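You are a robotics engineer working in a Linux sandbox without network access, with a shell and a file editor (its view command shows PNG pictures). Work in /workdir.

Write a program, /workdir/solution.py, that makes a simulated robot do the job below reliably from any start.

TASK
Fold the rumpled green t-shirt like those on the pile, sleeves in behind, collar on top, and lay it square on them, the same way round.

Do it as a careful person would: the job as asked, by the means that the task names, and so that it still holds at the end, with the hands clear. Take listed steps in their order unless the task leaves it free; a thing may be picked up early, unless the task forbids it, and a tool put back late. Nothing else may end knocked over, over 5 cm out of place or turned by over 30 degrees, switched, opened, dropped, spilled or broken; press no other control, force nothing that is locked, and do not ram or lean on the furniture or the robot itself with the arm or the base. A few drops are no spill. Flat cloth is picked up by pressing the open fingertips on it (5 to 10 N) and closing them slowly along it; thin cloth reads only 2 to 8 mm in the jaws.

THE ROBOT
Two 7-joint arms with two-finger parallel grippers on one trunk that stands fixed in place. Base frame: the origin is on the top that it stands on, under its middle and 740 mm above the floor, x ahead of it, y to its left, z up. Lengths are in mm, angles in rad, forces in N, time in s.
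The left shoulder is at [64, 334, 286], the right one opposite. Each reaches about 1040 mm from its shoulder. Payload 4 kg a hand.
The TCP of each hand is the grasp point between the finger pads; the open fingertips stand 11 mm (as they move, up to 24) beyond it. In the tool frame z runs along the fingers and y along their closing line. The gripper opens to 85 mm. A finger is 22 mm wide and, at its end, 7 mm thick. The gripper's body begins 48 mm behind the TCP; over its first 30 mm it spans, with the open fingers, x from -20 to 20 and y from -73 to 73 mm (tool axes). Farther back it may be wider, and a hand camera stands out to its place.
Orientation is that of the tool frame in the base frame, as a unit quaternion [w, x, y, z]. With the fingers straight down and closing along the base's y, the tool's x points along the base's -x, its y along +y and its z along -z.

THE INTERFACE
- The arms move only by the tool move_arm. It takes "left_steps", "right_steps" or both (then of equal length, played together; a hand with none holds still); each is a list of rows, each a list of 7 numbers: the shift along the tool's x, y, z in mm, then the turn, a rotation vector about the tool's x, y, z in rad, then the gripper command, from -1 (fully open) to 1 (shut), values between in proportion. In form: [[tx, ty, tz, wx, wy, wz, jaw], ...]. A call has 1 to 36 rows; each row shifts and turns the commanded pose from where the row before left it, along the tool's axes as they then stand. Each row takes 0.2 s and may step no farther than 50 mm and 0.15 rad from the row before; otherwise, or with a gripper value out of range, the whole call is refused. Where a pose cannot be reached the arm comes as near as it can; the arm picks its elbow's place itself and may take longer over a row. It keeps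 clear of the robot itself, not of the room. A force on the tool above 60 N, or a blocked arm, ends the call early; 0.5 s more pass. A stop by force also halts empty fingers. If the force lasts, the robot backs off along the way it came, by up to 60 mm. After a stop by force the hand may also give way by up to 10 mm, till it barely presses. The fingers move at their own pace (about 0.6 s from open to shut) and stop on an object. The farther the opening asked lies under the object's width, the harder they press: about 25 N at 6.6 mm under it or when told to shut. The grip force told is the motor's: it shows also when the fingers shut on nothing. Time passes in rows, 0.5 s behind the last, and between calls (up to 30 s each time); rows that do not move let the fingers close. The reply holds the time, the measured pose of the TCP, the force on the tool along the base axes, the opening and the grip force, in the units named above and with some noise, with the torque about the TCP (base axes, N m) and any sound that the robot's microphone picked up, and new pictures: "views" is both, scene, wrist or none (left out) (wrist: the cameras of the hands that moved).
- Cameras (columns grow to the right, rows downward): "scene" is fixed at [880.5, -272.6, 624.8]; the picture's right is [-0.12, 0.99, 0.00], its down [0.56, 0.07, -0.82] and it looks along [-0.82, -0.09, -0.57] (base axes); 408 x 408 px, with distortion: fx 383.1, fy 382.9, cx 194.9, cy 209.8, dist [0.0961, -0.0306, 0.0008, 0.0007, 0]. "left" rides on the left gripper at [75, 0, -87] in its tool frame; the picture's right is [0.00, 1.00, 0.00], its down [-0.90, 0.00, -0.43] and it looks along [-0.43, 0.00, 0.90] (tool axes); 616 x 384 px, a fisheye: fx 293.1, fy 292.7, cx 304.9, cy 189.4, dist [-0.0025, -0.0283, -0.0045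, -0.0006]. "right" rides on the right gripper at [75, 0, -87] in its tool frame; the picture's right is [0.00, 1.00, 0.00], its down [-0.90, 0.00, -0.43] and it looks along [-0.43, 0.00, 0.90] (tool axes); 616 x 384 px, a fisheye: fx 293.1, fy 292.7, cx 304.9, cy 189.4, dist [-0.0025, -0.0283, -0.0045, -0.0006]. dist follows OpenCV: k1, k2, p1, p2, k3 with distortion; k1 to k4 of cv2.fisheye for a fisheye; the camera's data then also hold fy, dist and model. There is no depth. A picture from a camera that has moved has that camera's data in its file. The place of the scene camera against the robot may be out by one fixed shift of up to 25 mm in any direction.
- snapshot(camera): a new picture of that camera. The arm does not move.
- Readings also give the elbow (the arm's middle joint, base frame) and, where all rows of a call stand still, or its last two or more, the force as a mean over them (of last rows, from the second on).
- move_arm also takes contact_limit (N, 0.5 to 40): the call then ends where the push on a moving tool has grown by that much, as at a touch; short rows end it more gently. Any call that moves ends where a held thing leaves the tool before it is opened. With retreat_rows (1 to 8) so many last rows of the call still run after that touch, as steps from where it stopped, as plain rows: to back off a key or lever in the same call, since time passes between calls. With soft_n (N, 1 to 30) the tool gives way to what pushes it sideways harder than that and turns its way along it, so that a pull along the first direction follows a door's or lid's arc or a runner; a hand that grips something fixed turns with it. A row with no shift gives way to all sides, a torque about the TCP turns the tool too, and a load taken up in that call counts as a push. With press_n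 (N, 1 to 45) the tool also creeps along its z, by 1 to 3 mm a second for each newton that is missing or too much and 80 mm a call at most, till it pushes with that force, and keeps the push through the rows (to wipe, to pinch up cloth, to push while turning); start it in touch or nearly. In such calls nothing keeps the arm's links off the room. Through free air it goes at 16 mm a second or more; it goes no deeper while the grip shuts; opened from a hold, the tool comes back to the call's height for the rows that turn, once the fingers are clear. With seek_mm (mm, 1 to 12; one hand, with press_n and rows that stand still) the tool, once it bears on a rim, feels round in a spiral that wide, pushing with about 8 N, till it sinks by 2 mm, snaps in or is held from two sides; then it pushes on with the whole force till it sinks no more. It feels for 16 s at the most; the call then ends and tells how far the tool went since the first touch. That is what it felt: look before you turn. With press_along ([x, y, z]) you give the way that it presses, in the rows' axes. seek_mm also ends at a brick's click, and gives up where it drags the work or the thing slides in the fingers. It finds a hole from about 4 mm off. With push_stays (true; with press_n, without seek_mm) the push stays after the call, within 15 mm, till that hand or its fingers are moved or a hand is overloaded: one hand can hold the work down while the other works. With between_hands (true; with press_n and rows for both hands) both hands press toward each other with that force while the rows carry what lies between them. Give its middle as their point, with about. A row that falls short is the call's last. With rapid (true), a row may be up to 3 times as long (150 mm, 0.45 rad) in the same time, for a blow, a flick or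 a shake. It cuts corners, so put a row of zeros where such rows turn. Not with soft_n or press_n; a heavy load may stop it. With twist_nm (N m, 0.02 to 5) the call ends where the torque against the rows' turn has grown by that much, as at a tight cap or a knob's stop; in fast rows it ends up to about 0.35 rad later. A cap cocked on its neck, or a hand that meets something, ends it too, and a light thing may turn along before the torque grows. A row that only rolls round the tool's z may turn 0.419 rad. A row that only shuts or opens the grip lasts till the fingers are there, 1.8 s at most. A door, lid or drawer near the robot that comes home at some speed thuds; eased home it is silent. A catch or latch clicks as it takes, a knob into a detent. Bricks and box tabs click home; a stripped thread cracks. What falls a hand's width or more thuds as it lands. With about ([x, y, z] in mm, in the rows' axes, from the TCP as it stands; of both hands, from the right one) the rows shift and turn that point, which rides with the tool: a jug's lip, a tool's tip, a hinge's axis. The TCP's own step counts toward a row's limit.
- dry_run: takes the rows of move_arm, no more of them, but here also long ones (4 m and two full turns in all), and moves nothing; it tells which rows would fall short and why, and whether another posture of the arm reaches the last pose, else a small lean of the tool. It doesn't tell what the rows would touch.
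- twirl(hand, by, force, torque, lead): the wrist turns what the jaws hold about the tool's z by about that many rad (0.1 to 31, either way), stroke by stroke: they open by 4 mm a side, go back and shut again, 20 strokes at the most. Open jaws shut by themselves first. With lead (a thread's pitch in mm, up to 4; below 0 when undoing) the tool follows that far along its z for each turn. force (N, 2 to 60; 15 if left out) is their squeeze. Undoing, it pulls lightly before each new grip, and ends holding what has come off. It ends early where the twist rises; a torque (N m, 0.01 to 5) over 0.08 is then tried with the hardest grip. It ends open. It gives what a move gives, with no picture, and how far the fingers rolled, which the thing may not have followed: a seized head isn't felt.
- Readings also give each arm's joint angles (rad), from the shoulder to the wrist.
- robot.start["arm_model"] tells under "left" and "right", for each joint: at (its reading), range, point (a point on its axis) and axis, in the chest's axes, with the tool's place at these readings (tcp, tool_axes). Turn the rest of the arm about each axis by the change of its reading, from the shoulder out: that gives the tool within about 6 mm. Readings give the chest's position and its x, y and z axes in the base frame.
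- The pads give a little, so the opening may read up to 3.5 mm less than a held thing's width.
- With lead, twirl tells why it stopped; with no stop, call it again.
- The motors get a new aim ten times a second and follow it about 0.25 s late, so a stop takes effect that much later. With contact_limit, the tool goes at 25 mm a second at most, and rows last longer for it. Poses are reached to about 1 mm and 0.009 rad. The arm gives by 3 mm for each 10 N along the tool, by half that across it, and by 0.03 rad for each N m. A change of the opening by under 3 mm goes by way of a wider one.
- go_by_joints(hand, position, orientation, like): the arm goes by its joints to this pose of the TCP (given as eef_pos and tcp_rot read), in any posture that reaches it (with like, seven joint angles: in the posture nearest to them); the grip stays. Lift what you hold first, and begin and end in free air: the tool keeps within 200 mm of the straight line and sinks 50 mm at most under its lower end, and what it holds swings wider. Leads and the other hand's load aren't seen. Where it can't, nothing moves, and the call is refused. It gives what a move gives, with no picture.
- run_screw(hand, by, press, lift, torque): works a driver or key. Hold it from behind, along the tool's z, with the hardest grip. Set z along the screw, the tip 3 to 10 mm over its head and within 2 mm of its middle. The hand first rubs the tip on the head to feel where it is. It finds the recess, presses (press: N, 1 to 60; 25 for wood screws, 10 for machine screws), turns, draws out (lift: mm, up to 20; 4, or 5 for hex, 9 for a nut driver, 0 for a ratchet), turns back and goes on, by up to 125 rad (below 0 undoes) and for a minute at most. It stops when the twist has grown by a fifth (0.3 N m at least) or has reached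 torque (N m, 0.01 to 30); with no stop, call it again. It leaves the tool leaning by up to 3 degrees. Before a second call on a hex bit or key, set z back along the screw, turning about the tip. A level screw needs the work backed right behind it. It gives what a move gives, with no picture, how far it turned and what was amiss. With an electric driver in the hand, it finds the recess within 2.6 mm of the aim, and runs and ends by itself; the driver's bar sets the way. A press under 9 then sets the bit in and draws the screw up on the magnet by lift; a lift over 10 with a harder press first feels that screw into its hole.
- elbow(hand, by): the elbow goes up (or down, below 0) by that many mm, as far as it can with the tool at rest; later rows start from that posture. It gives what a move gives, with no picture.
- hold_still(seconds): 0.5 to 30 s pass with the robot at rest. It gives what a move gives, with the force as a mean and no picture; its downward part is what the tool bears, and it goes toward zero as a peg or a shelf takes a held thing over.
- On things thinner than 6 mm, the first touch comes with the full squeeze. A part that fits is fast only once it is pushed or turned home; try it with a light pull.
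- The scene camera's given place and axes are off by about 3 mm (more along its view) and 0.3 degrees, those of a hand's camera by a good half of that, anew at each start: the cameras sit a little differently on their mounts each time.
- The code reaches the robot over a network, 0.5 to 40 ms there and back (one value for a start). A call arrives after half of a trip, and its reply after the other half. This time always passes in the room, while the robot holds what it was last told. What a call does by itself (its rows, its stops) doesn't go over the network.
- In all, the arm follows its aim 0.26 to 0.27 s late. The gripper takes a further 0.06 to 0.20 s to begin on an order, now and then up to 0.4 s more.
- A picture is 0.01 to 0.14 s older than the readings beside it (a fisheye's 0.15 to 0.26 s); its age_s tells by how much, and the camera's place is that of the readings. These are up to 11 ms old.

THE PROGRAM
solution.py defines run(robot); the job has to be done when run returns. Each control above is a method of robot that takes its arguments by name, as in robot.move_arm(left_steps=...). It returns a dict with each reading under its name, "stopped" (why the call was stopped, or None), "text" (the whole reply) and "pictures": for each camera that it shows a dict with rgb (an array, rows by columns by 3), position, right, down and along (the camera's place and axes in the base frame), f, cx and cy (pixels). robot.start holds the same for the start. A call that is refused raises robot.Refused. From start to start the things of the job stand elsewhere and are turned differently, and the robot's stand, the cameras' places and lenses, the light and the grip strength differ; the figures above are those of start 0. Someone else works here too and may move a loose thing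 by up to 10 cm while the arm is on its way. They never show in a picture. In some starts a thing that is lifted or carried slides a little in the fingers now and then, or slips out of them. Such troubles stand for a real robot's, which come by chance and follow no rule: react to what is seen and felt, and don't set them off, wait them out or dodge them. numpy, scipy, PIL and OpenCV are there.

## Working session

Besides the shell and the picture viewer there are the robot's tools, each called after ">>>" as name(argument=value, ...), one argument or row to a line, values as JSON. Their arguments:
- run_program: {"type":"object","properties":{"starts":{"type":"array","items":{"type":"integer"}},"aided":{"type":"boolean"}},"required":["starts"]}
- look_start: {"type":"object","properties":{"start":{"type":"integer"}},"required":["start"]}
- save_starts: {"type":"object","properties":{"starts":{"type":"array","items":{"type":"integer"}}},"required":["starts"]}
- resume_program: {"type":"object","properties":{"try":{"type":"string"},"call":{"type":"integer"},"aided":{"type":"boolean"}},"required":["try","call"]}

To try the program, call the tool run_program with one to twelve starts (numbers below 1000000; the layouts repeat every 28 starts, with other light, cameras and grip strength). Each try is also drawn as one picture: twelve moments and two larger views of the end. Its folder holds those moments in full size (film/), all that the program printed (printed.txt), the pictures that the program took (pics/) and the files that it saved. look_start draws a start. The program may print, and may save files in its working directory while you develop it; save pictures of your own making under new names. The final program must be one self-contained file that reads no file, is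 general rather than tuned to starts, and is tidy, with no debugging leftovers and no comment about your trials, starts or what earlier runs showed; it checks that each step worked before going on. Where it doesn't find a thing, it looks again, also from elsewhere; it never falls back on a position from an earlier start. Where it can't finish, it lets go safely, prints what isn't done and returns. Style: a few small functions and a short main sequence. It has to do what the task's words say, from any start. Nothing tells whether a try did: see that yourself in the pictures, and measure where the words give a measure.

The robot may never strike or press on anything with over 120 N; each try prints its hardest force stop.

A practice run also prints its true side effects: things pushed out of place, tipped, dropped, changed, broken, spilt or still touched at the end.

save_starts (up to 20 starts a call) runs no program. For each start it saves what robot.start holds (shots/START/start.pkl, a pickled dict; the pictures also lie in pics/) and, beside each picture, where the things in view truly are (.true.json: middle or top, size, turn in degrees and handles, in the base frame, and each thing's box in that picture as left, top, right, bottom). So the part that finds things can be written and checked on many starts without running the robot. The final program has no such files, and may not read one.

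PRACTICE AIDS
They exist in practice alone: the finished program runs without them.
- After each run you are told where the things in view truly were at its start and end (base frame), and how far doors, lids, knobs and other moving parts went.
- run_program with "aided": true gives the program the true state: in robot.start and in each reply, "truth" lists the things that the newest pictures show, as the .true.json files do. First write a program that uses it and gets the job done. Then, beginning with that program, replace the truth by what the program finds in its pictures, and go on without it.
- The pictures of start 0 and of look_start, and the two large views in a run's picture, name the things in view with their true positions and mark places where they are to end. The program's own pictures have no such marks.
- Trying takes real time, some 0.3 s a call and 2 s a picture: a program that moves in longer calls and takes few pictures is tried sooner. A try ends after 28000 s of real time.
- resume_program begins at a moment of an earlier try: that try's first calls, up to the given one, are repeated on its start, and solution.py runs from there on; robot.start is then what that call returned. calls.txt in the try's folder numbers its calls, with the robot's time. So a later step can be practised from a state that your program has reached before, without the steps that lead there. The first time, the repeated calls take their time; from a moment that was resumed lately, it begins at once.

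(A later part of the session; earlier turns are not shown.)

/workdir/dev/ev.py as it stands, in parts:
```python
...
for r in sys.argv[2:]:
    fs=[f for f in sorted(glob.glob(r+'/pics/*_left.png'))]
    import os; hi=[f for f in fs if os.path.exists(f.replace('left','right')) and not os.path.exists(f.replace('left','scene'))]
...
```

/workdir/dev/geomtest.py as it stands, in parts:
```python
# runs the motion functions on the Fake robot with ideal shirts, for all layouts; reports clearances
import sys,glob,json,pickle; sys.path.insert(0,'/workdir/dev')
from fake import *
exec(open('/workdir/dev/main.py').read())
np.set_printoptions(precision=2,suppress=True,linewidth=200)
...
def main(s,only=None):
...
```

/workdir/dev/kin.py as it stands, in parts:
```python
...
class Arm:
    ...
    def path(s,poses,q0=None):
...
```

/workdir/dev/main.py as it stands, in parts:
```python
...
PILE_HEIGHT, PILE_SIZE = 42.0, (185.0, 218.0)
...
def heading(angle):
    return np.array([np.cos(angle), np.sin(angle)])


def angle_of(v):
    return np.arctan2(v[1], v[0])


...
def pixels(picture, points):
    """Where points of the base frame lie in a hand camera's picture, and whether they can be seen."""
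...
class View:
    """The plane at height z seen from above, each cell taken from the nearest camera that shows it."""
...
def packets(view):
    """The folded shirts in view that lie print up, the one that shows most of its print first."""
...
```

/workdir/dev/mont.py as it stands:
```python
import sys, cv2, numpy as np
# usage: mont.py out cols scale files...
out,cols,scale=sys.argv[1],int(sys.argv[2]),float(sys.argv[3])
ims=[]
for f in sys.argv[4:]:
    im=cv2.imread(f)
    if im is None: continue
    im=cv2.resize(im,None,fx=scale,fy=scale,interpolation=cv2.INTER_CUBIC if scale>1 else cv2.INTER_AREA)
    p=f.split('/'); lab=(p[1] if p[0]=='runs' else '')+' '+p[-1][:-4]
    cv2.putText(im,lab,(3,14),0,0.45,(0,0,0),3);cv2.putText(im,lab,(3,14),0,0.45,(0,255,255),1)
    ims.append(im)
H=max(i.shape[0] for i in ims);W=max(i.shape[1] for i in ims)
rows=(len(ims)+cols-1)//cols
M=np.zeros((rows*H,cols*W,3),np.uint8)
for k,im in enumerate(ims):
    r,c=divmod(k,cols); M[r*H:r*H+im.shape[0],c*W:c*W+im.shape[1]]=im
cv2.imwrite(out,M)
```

View /tmp/a.png

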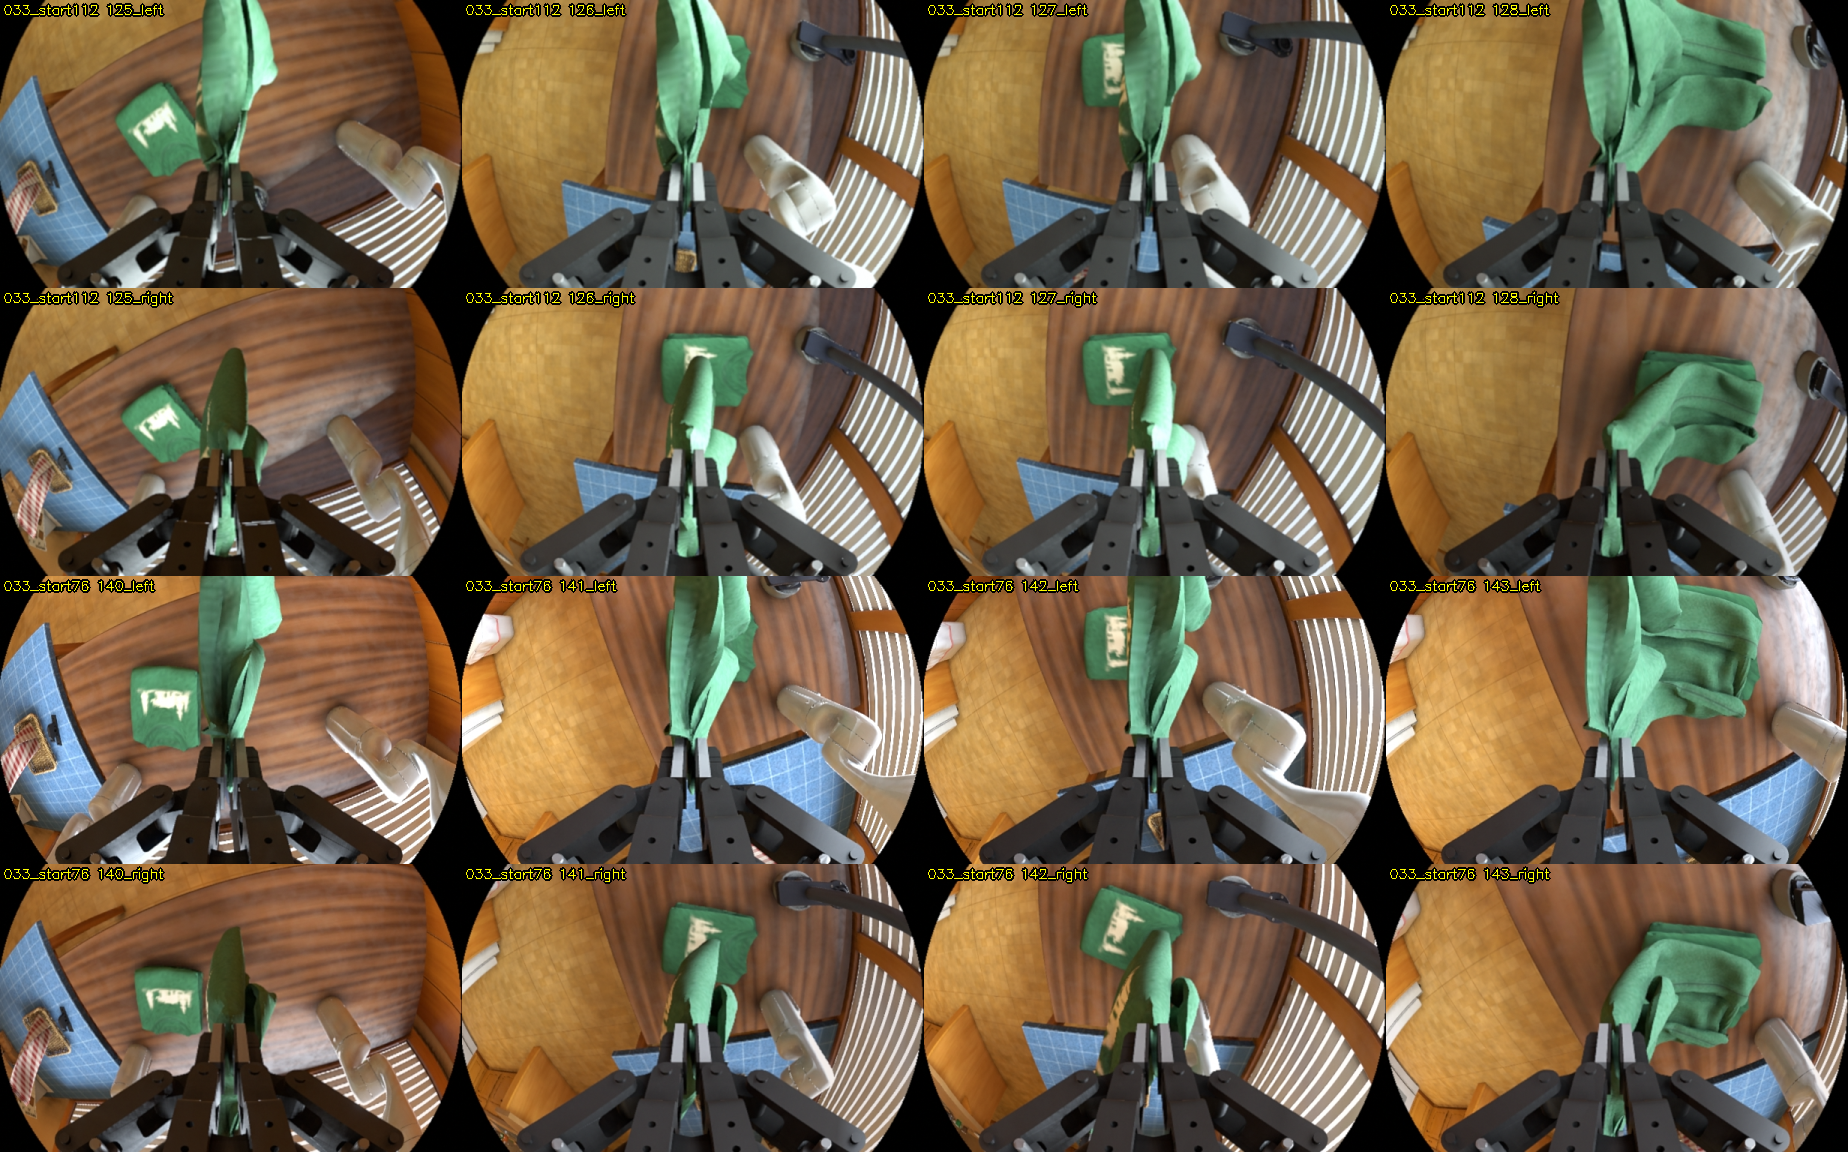

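View /tmp/b.png

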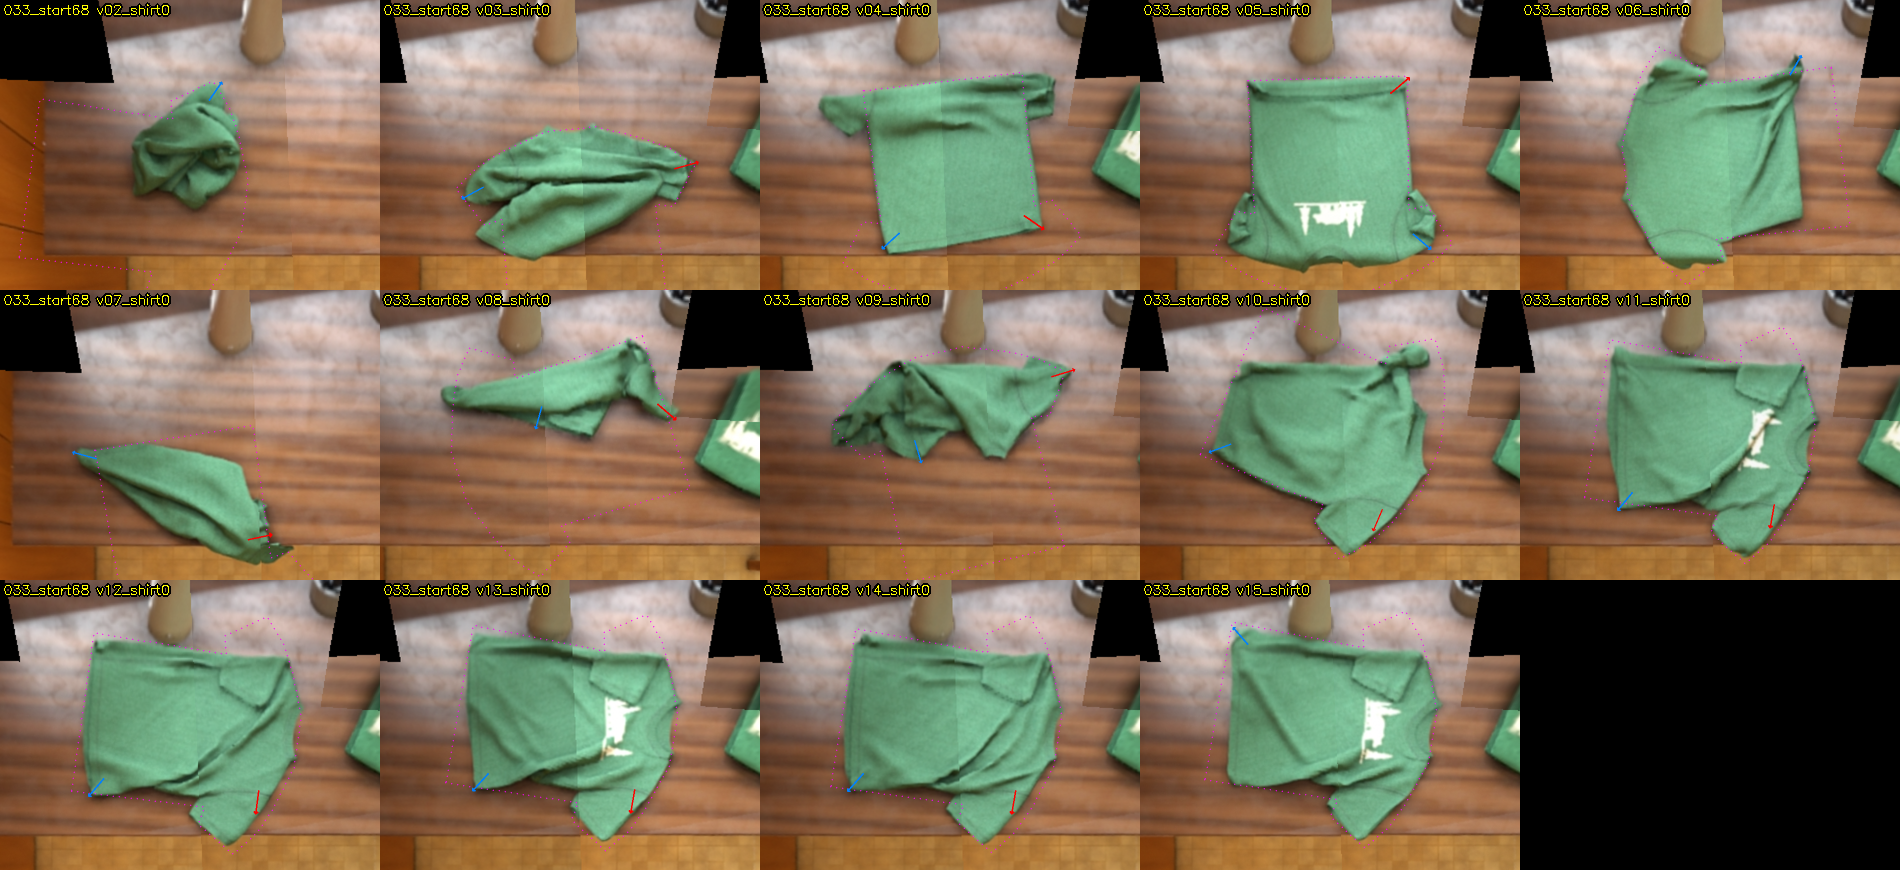

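```bash
cd /workdir; grep -n STOP runs/033_start68/moves.txt | cut -c1-20,95-300 | sed 's/q\[[^]]*\]//g; s/e\[[^]]*\]//g'; echo; grep STOP runs/033_start112/moves.txt | cut -c1-20,95-300 | sed 's/q\[[^]]*\]//g; s/e\[[^]]*\]//g'; sed -n '108,117p' runs/033_start76/moves.txt | cut -c1-250; ls runs/033_start68/pics/*scene.png; python3 dev/mont.py /tmp/a.png 4 1.1 $(ls runs/033_start68/pics/*scene.png | tail -7)
```

```text
25:25 move_ 34 rt43  as muc l [460 -60 401] w3.0 F[ 0.5 -2.6 -0.1]   r [ 462 -516  402] w3.7 F[-0.3  1.2  0.4]  
37:37 move_ 35 rt31 by as mu l [ 459 -133  400] w2.8 F[ 0.7 -2.1 -0.9]   r [ 462 -441  401] w4.1 F[0.1 1.6 0.3]  
49:49 move_ 34 rt24  as much l [ 460 -133  399] w5.8 F[-0.7 -2.  -0.5]   r [ 462 -440  401] w4.7 F[0.5 1.6 0.5]  
73:73 move_ 34 rt31  as much l [458 -99 398] w7.5 F[-0.5 -1.7 -0.5]   r [ 460 -478  400] w3.3 F[-0.3  1.8  0.5]  
85:85 move_ 35 rt62 by as mu l [ 461 -119  402] w2.8 F[ 0.  -2.3 -0.5]   r [ 463 -454  402] w4.9 F[ 0.9  2.  -0.3]  
97:97 move_ 34 rt60 by as mu l [458 -92 402] w3.3 F[-0.3 -1.8 -0.9]   r [ 462 -480  401] w3.2 F[-0.4  2.4  0. ]  
109:109 move_ 35 rt2 by as muc l [ 459 -102  399] w3.9 F[ 0.3 -2.2  0. ]   r [ 460 -474  402] w3.3 F[ 0.1  2.1 -0.2]  
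121:121 move_ 35 rt3d by as mu l [ 458 -101  402] w3.2 F[-0.3 -1.6 -0.8]   r [ 462 -476  402] w2.8 F[-0.1  1.3 -1.3]  
133:133 move_ 34 rt2 by as muc l [ 461 -101  401] w3.4 F[ 0.1 -1.8 -1.5]   r [ 463 -476  401] w3.0 F[ 0.1  1.2 -1.1]  
145:145 move_ 35 rt2d by as mu l [ 460 -105  400] w3.2 F[ 0.7 -1.8 -0.9]   r [ 463 -471  401] w2.8 F[-0.5  1.5 -0.2]  
157:157 move_ 35 rt1d by as mu l [ 458 -101  400] w3.5 F[ 0.  -2.   0.7]   r [ 461 -473  401] w2.9 F[ 0.   2.1 -0.6]  

25 move_ 35 rt48 t75s mu l [457 -74 402] w5.6 F[ 0.3 -2.1 -0.9]   r [ 458 -507  402] w3.9 F[0.2 1.8 0.1]  
37 move_ 34 rt32 t11as mu l [ 456 -132  402] w6.1 F[-0.2 -2.1 -0.3]   r [ 460 -446  403] w3.6 F[ 0.3  1.1 -0.2]  
49 move_ 34 rt28 t15as mu l [ 457 -107  399] w2.9 F[ 0.2 -1.6 -0.2]   r [ 458 -474  401] w3.1 F[-0.1  2.  -1.2]  
61 move_ 34 rt27 t19as mu l [457 -96 401] w3.8 F[ 0.6 -1.3 -1.5]   r [ 460 -484  400] w4.8 F[0.  2.  0.7]  
73 move_ 34 rt26 t23s muc l [458 -92 400] w3.0 F[ 0.2 -2.2  0. ]   r [ 458 -490  400] w2.8 F[0.6 2.6 0.7]  
108 move_ 13 rt36 t350.6  l [ 165 -158   28] w4.4 F[-0.4  0.9  8.1] q[ 1.5  0.7  0.   1.9  0.2  0.4 -1.7] e[ 98  52 600] r [ 314 -140   28] w7.8 F[-0.6  2.6  7.1] q[ 0.7  0.6  0.   2.1  0.1  0.6 -0.6] e[ 258 -172  624]
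109 move_ 13 rt43 t354.1  l [270 -63 445] w4.4 F[ 0.4 -0.1 -0.2] q[ 1.1  0.3 -0.1  1.1  0.1  1.7 -0.9] e[118 233 692] r [ 411 -102  446] w4.4 F[0.2 0.  0.3] q[ 0.5  0.3  0.   1.  -0.1  1.9 -0.8] e[ 184 -261  682]
110 move_ 12 rt37 t357.1  l [301 175 464] w4.4 F[-0.3 -0.1  0.6] q[ 0.8 -0.1  0.4  1.4 -0.1  1.8  1.4] e[ 45 356 704] r [249  37 464] w4.5 F[-0.1  0.5 -0.3] q[ 1.1  0.2  0.   1.2 -0.   1.7 -2.8] e[  94 -276  704]
111 move_ 9 rt28 t359.5  l [206 209 460] w4.4 F[-0.1  0.2 -0.2] q[ 0.8 -0.3  0.2  1.6 -0.1  1.8  1.3] e[-22 432 683] r [156  72 460] w4.5 F[ 0.8  0.2 -0.3] q[ 1.2  0.2 -0.1  1.2  0.   1.7 -2.9] e[  86 -268  700]
112 move_ 12 rt36 t362.6  l [396 141 256] w4.4 F[ 0.2  0.2 -0.3] q[ 0.8  0.2  0.4  1.8 -0.2  1.2  1.7] e[135 265 693] r [346   1 256] w4.5 F[ 0.1 -0.3  0.5] q[ 0.9  0.3  0.1  1.7 -0.1  1.  -2.7] e[ 136 -248  693]
113 move_ 10 rt45 t365.2  l [225 204  90] w4.4 F[ 1.9 -0.5  3.1] q[ 0.7  0.3  0.3  2.4 -0.4  0.6  1.9] e[173 245 684] r [171  66  90] w4.5 F[1.1 1.  0.9] q[ 1.3  0.5  0.1  2.1 -0.2  0.5 -2.8] e[ 109 -140  660]
114 move_ 2 rt21 t366.4  l [226 204  89] w26.4 F[0.1 0.5 0.3] q[ 0.7  0.3  0.3  2.4 -0.4  0.6  1.9] e[176 246 682] r [171  65  90] w26.3 F[-0.4  0.3  0.6] q[ 1.3  0.5  0.1  2.1 -0.2  0.5 -2.8] e[ 113 -138  658]
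115 move_ 3 rt23 t367.7  l [180 218  91] w26.4 F[-0.3 -0.7 -0.2] q[ 0.7  0.4  0.4  2.4 -0.4  0.7  1.9] e[181 230 677] r [127  81  91] w26.3 F[ 0.   0.4 -0.4] q[ 1.2  0.5 -0.1  2.1 -0.5  0.5 -2.7] e[ 141 -148  654]
116 move_ 4 rt18 t369.2  l [272 185 196] w26.4 F[2.7 0.4 0.1] q[ 0.8  0.   0.4  2.3 -0.2  0.9  1.6] e[ 68 326 709] r [221  48 195] w26.3 F[ 0.5 -0.2 -0.6] q[ 1.2  0.3  0.1  1.9 -0.1  0.8 -2.8] e[ 102 -220  690]
117 go_by 0 rt10 t377.1  r [ 440 -204  424] w26.3 F[-0.7  0.3 -0.2] q[ 0.3  0.2  0.   1.2 -0.   1.7 -0.3] e[ 142 -306  697]
runs/033_start68/pics/000_scene.png
runs/033_start68/pics/035_scene.png
runs/033_start68/pics/052_scene.png
runs/033_start68/pics/068_scene.png
runs/033_start68/pics/098_scene.png
runs/033_start68/pics/112_scene.png
runs/033_start68/pics/126_scene.png
runs/033_start68/pics/140_scene.png
runs/033_start68/pics/153_scene.png
runs/033_start68/pics/166_scene.png
runs/033_start68/pics/179_scene.png
runs/033_start68/pics/192_scene.png
```

View /tmp/a.png

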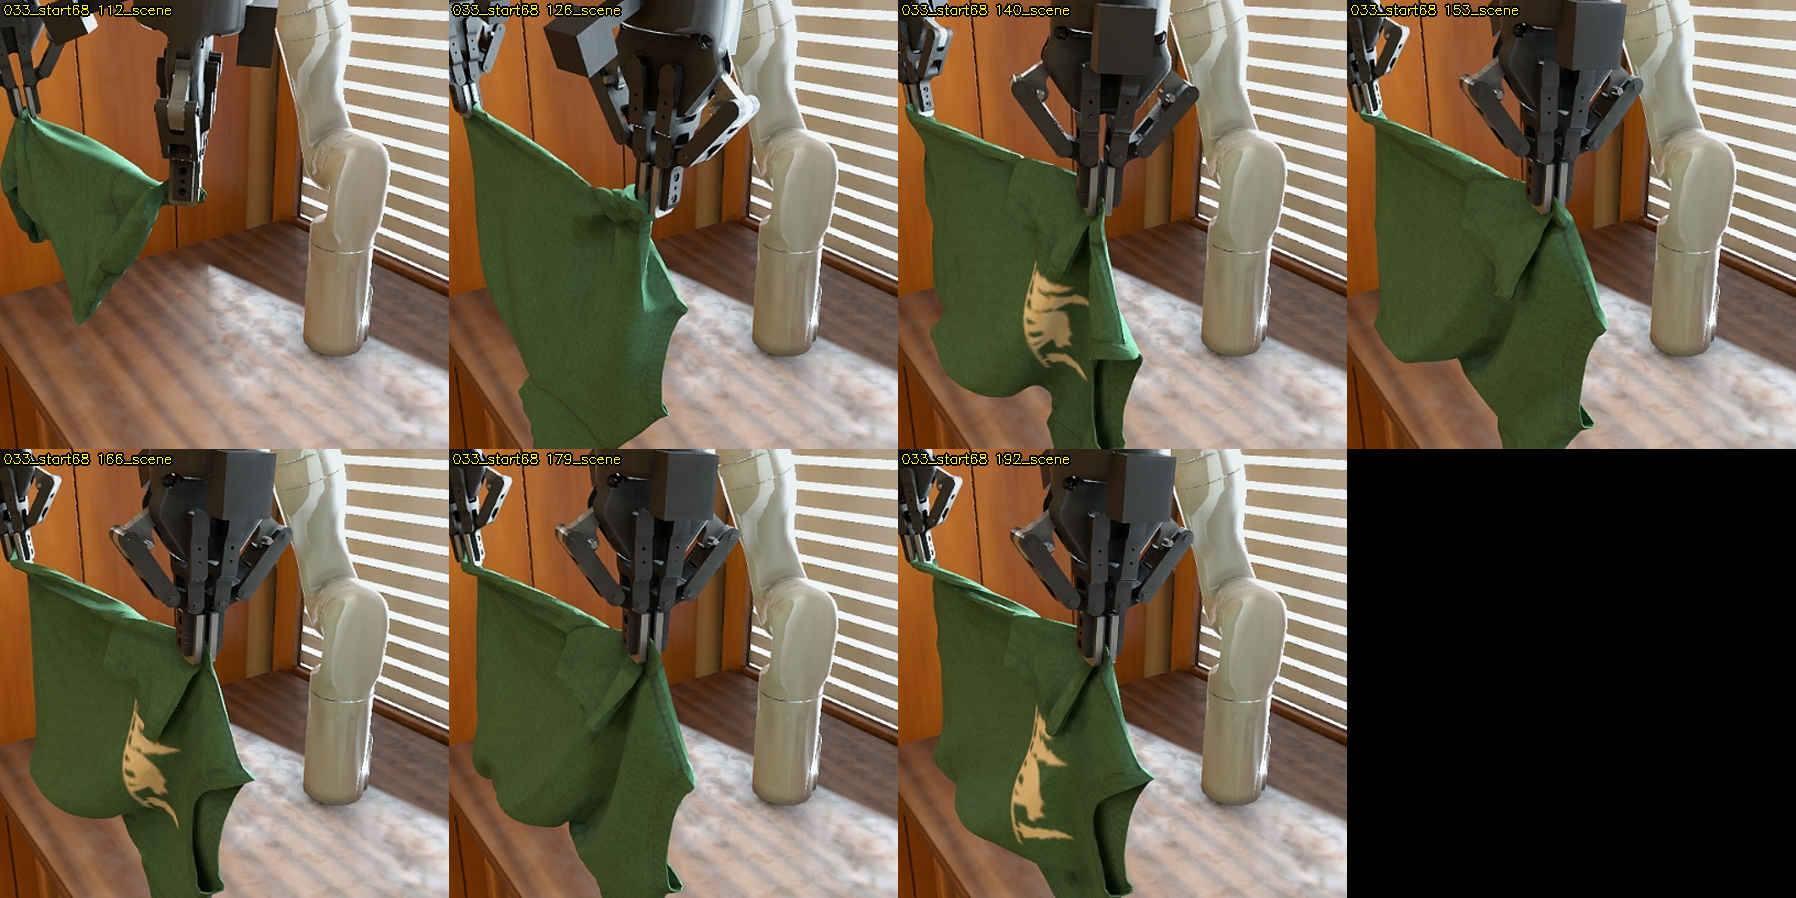

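```bash
cd /workdir; cat > dev/ev3.py <<'E'
# the drape seen in the pile's frame, from both wrist cameras
import sys,glob,json,os; sys.path.insert(0,'/workdir/dev')
exec(open('/workdir/dev/main.py').read())
def load(f):
    d=json.load(open(f[:-4]+'.json')); d={k:np.array(v) if isinstance(v,list) else v for k,v in d.items()}; d['rgb']=cv2.imread(f)[...,::-1].copy(); return d
def ortho(p,mid,ang,z,R=170,k=0.8):
    g=np.stack(np.mgrid[-R:R:1/k,-R:R:1/k],-1); P=mid+g[...,:1]*heading(ang)+g[...,1:]*heading(ang+np.pi/2)
    u,v,s=pixels(p,np.dstack([P,np.full(P.shape[:2],z)])); im=cv2.remap(p['rgb'],u,v,cv2.INTER_CUBIC)
    cv2.rectangle(im,(int((170-90)*k),int((170-104)*k)),(int((170+90)*k),int((170+104)*k)),(255,0,255),1); return im
rows=[]
for r in sys.argv[2:]:
    fs=sorted(glob.glob(r+'/pics/*_left.png'))
    hi=[f for f in fs if os.path.exists(f.replace('left','right')) and not os.path.exists(f.replace('left','scene'))]
    a=load(hi[-2]); pile=packets(View([a],PILE_HEIGHT))[0]; ang=angle_of(-pile.toward_collar)
    seq=[f for f in fs if hi[-2]<f<hi[-1]]
    ims=[ortho(load(seq[i].replace('left',h)),pile.middle,ang,PILE_HEIGHT+z) for i,h,z in ((5,'left',8),(5,'right',8),(6,'right',25),(8,'right',25),(9,'left',25),(9,'right',25))]+[ortho(load(hi[-1]),pile.middle,ang,PILE_HEIGHT+22)]
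    t=np.hstack(ims).copy(); cv2.putText(t,r[5:],(4,14),0,0.5,(255,255,0),1); rows.append(t)
cv2.imwrite(sys.argv[1],np.vstack(rows)[...,::-1])
E
python3 dev/ev3.py /tmp/a.png runs/033_start{66,42,112,55,36,82,76}
```

```text
(no output)
```

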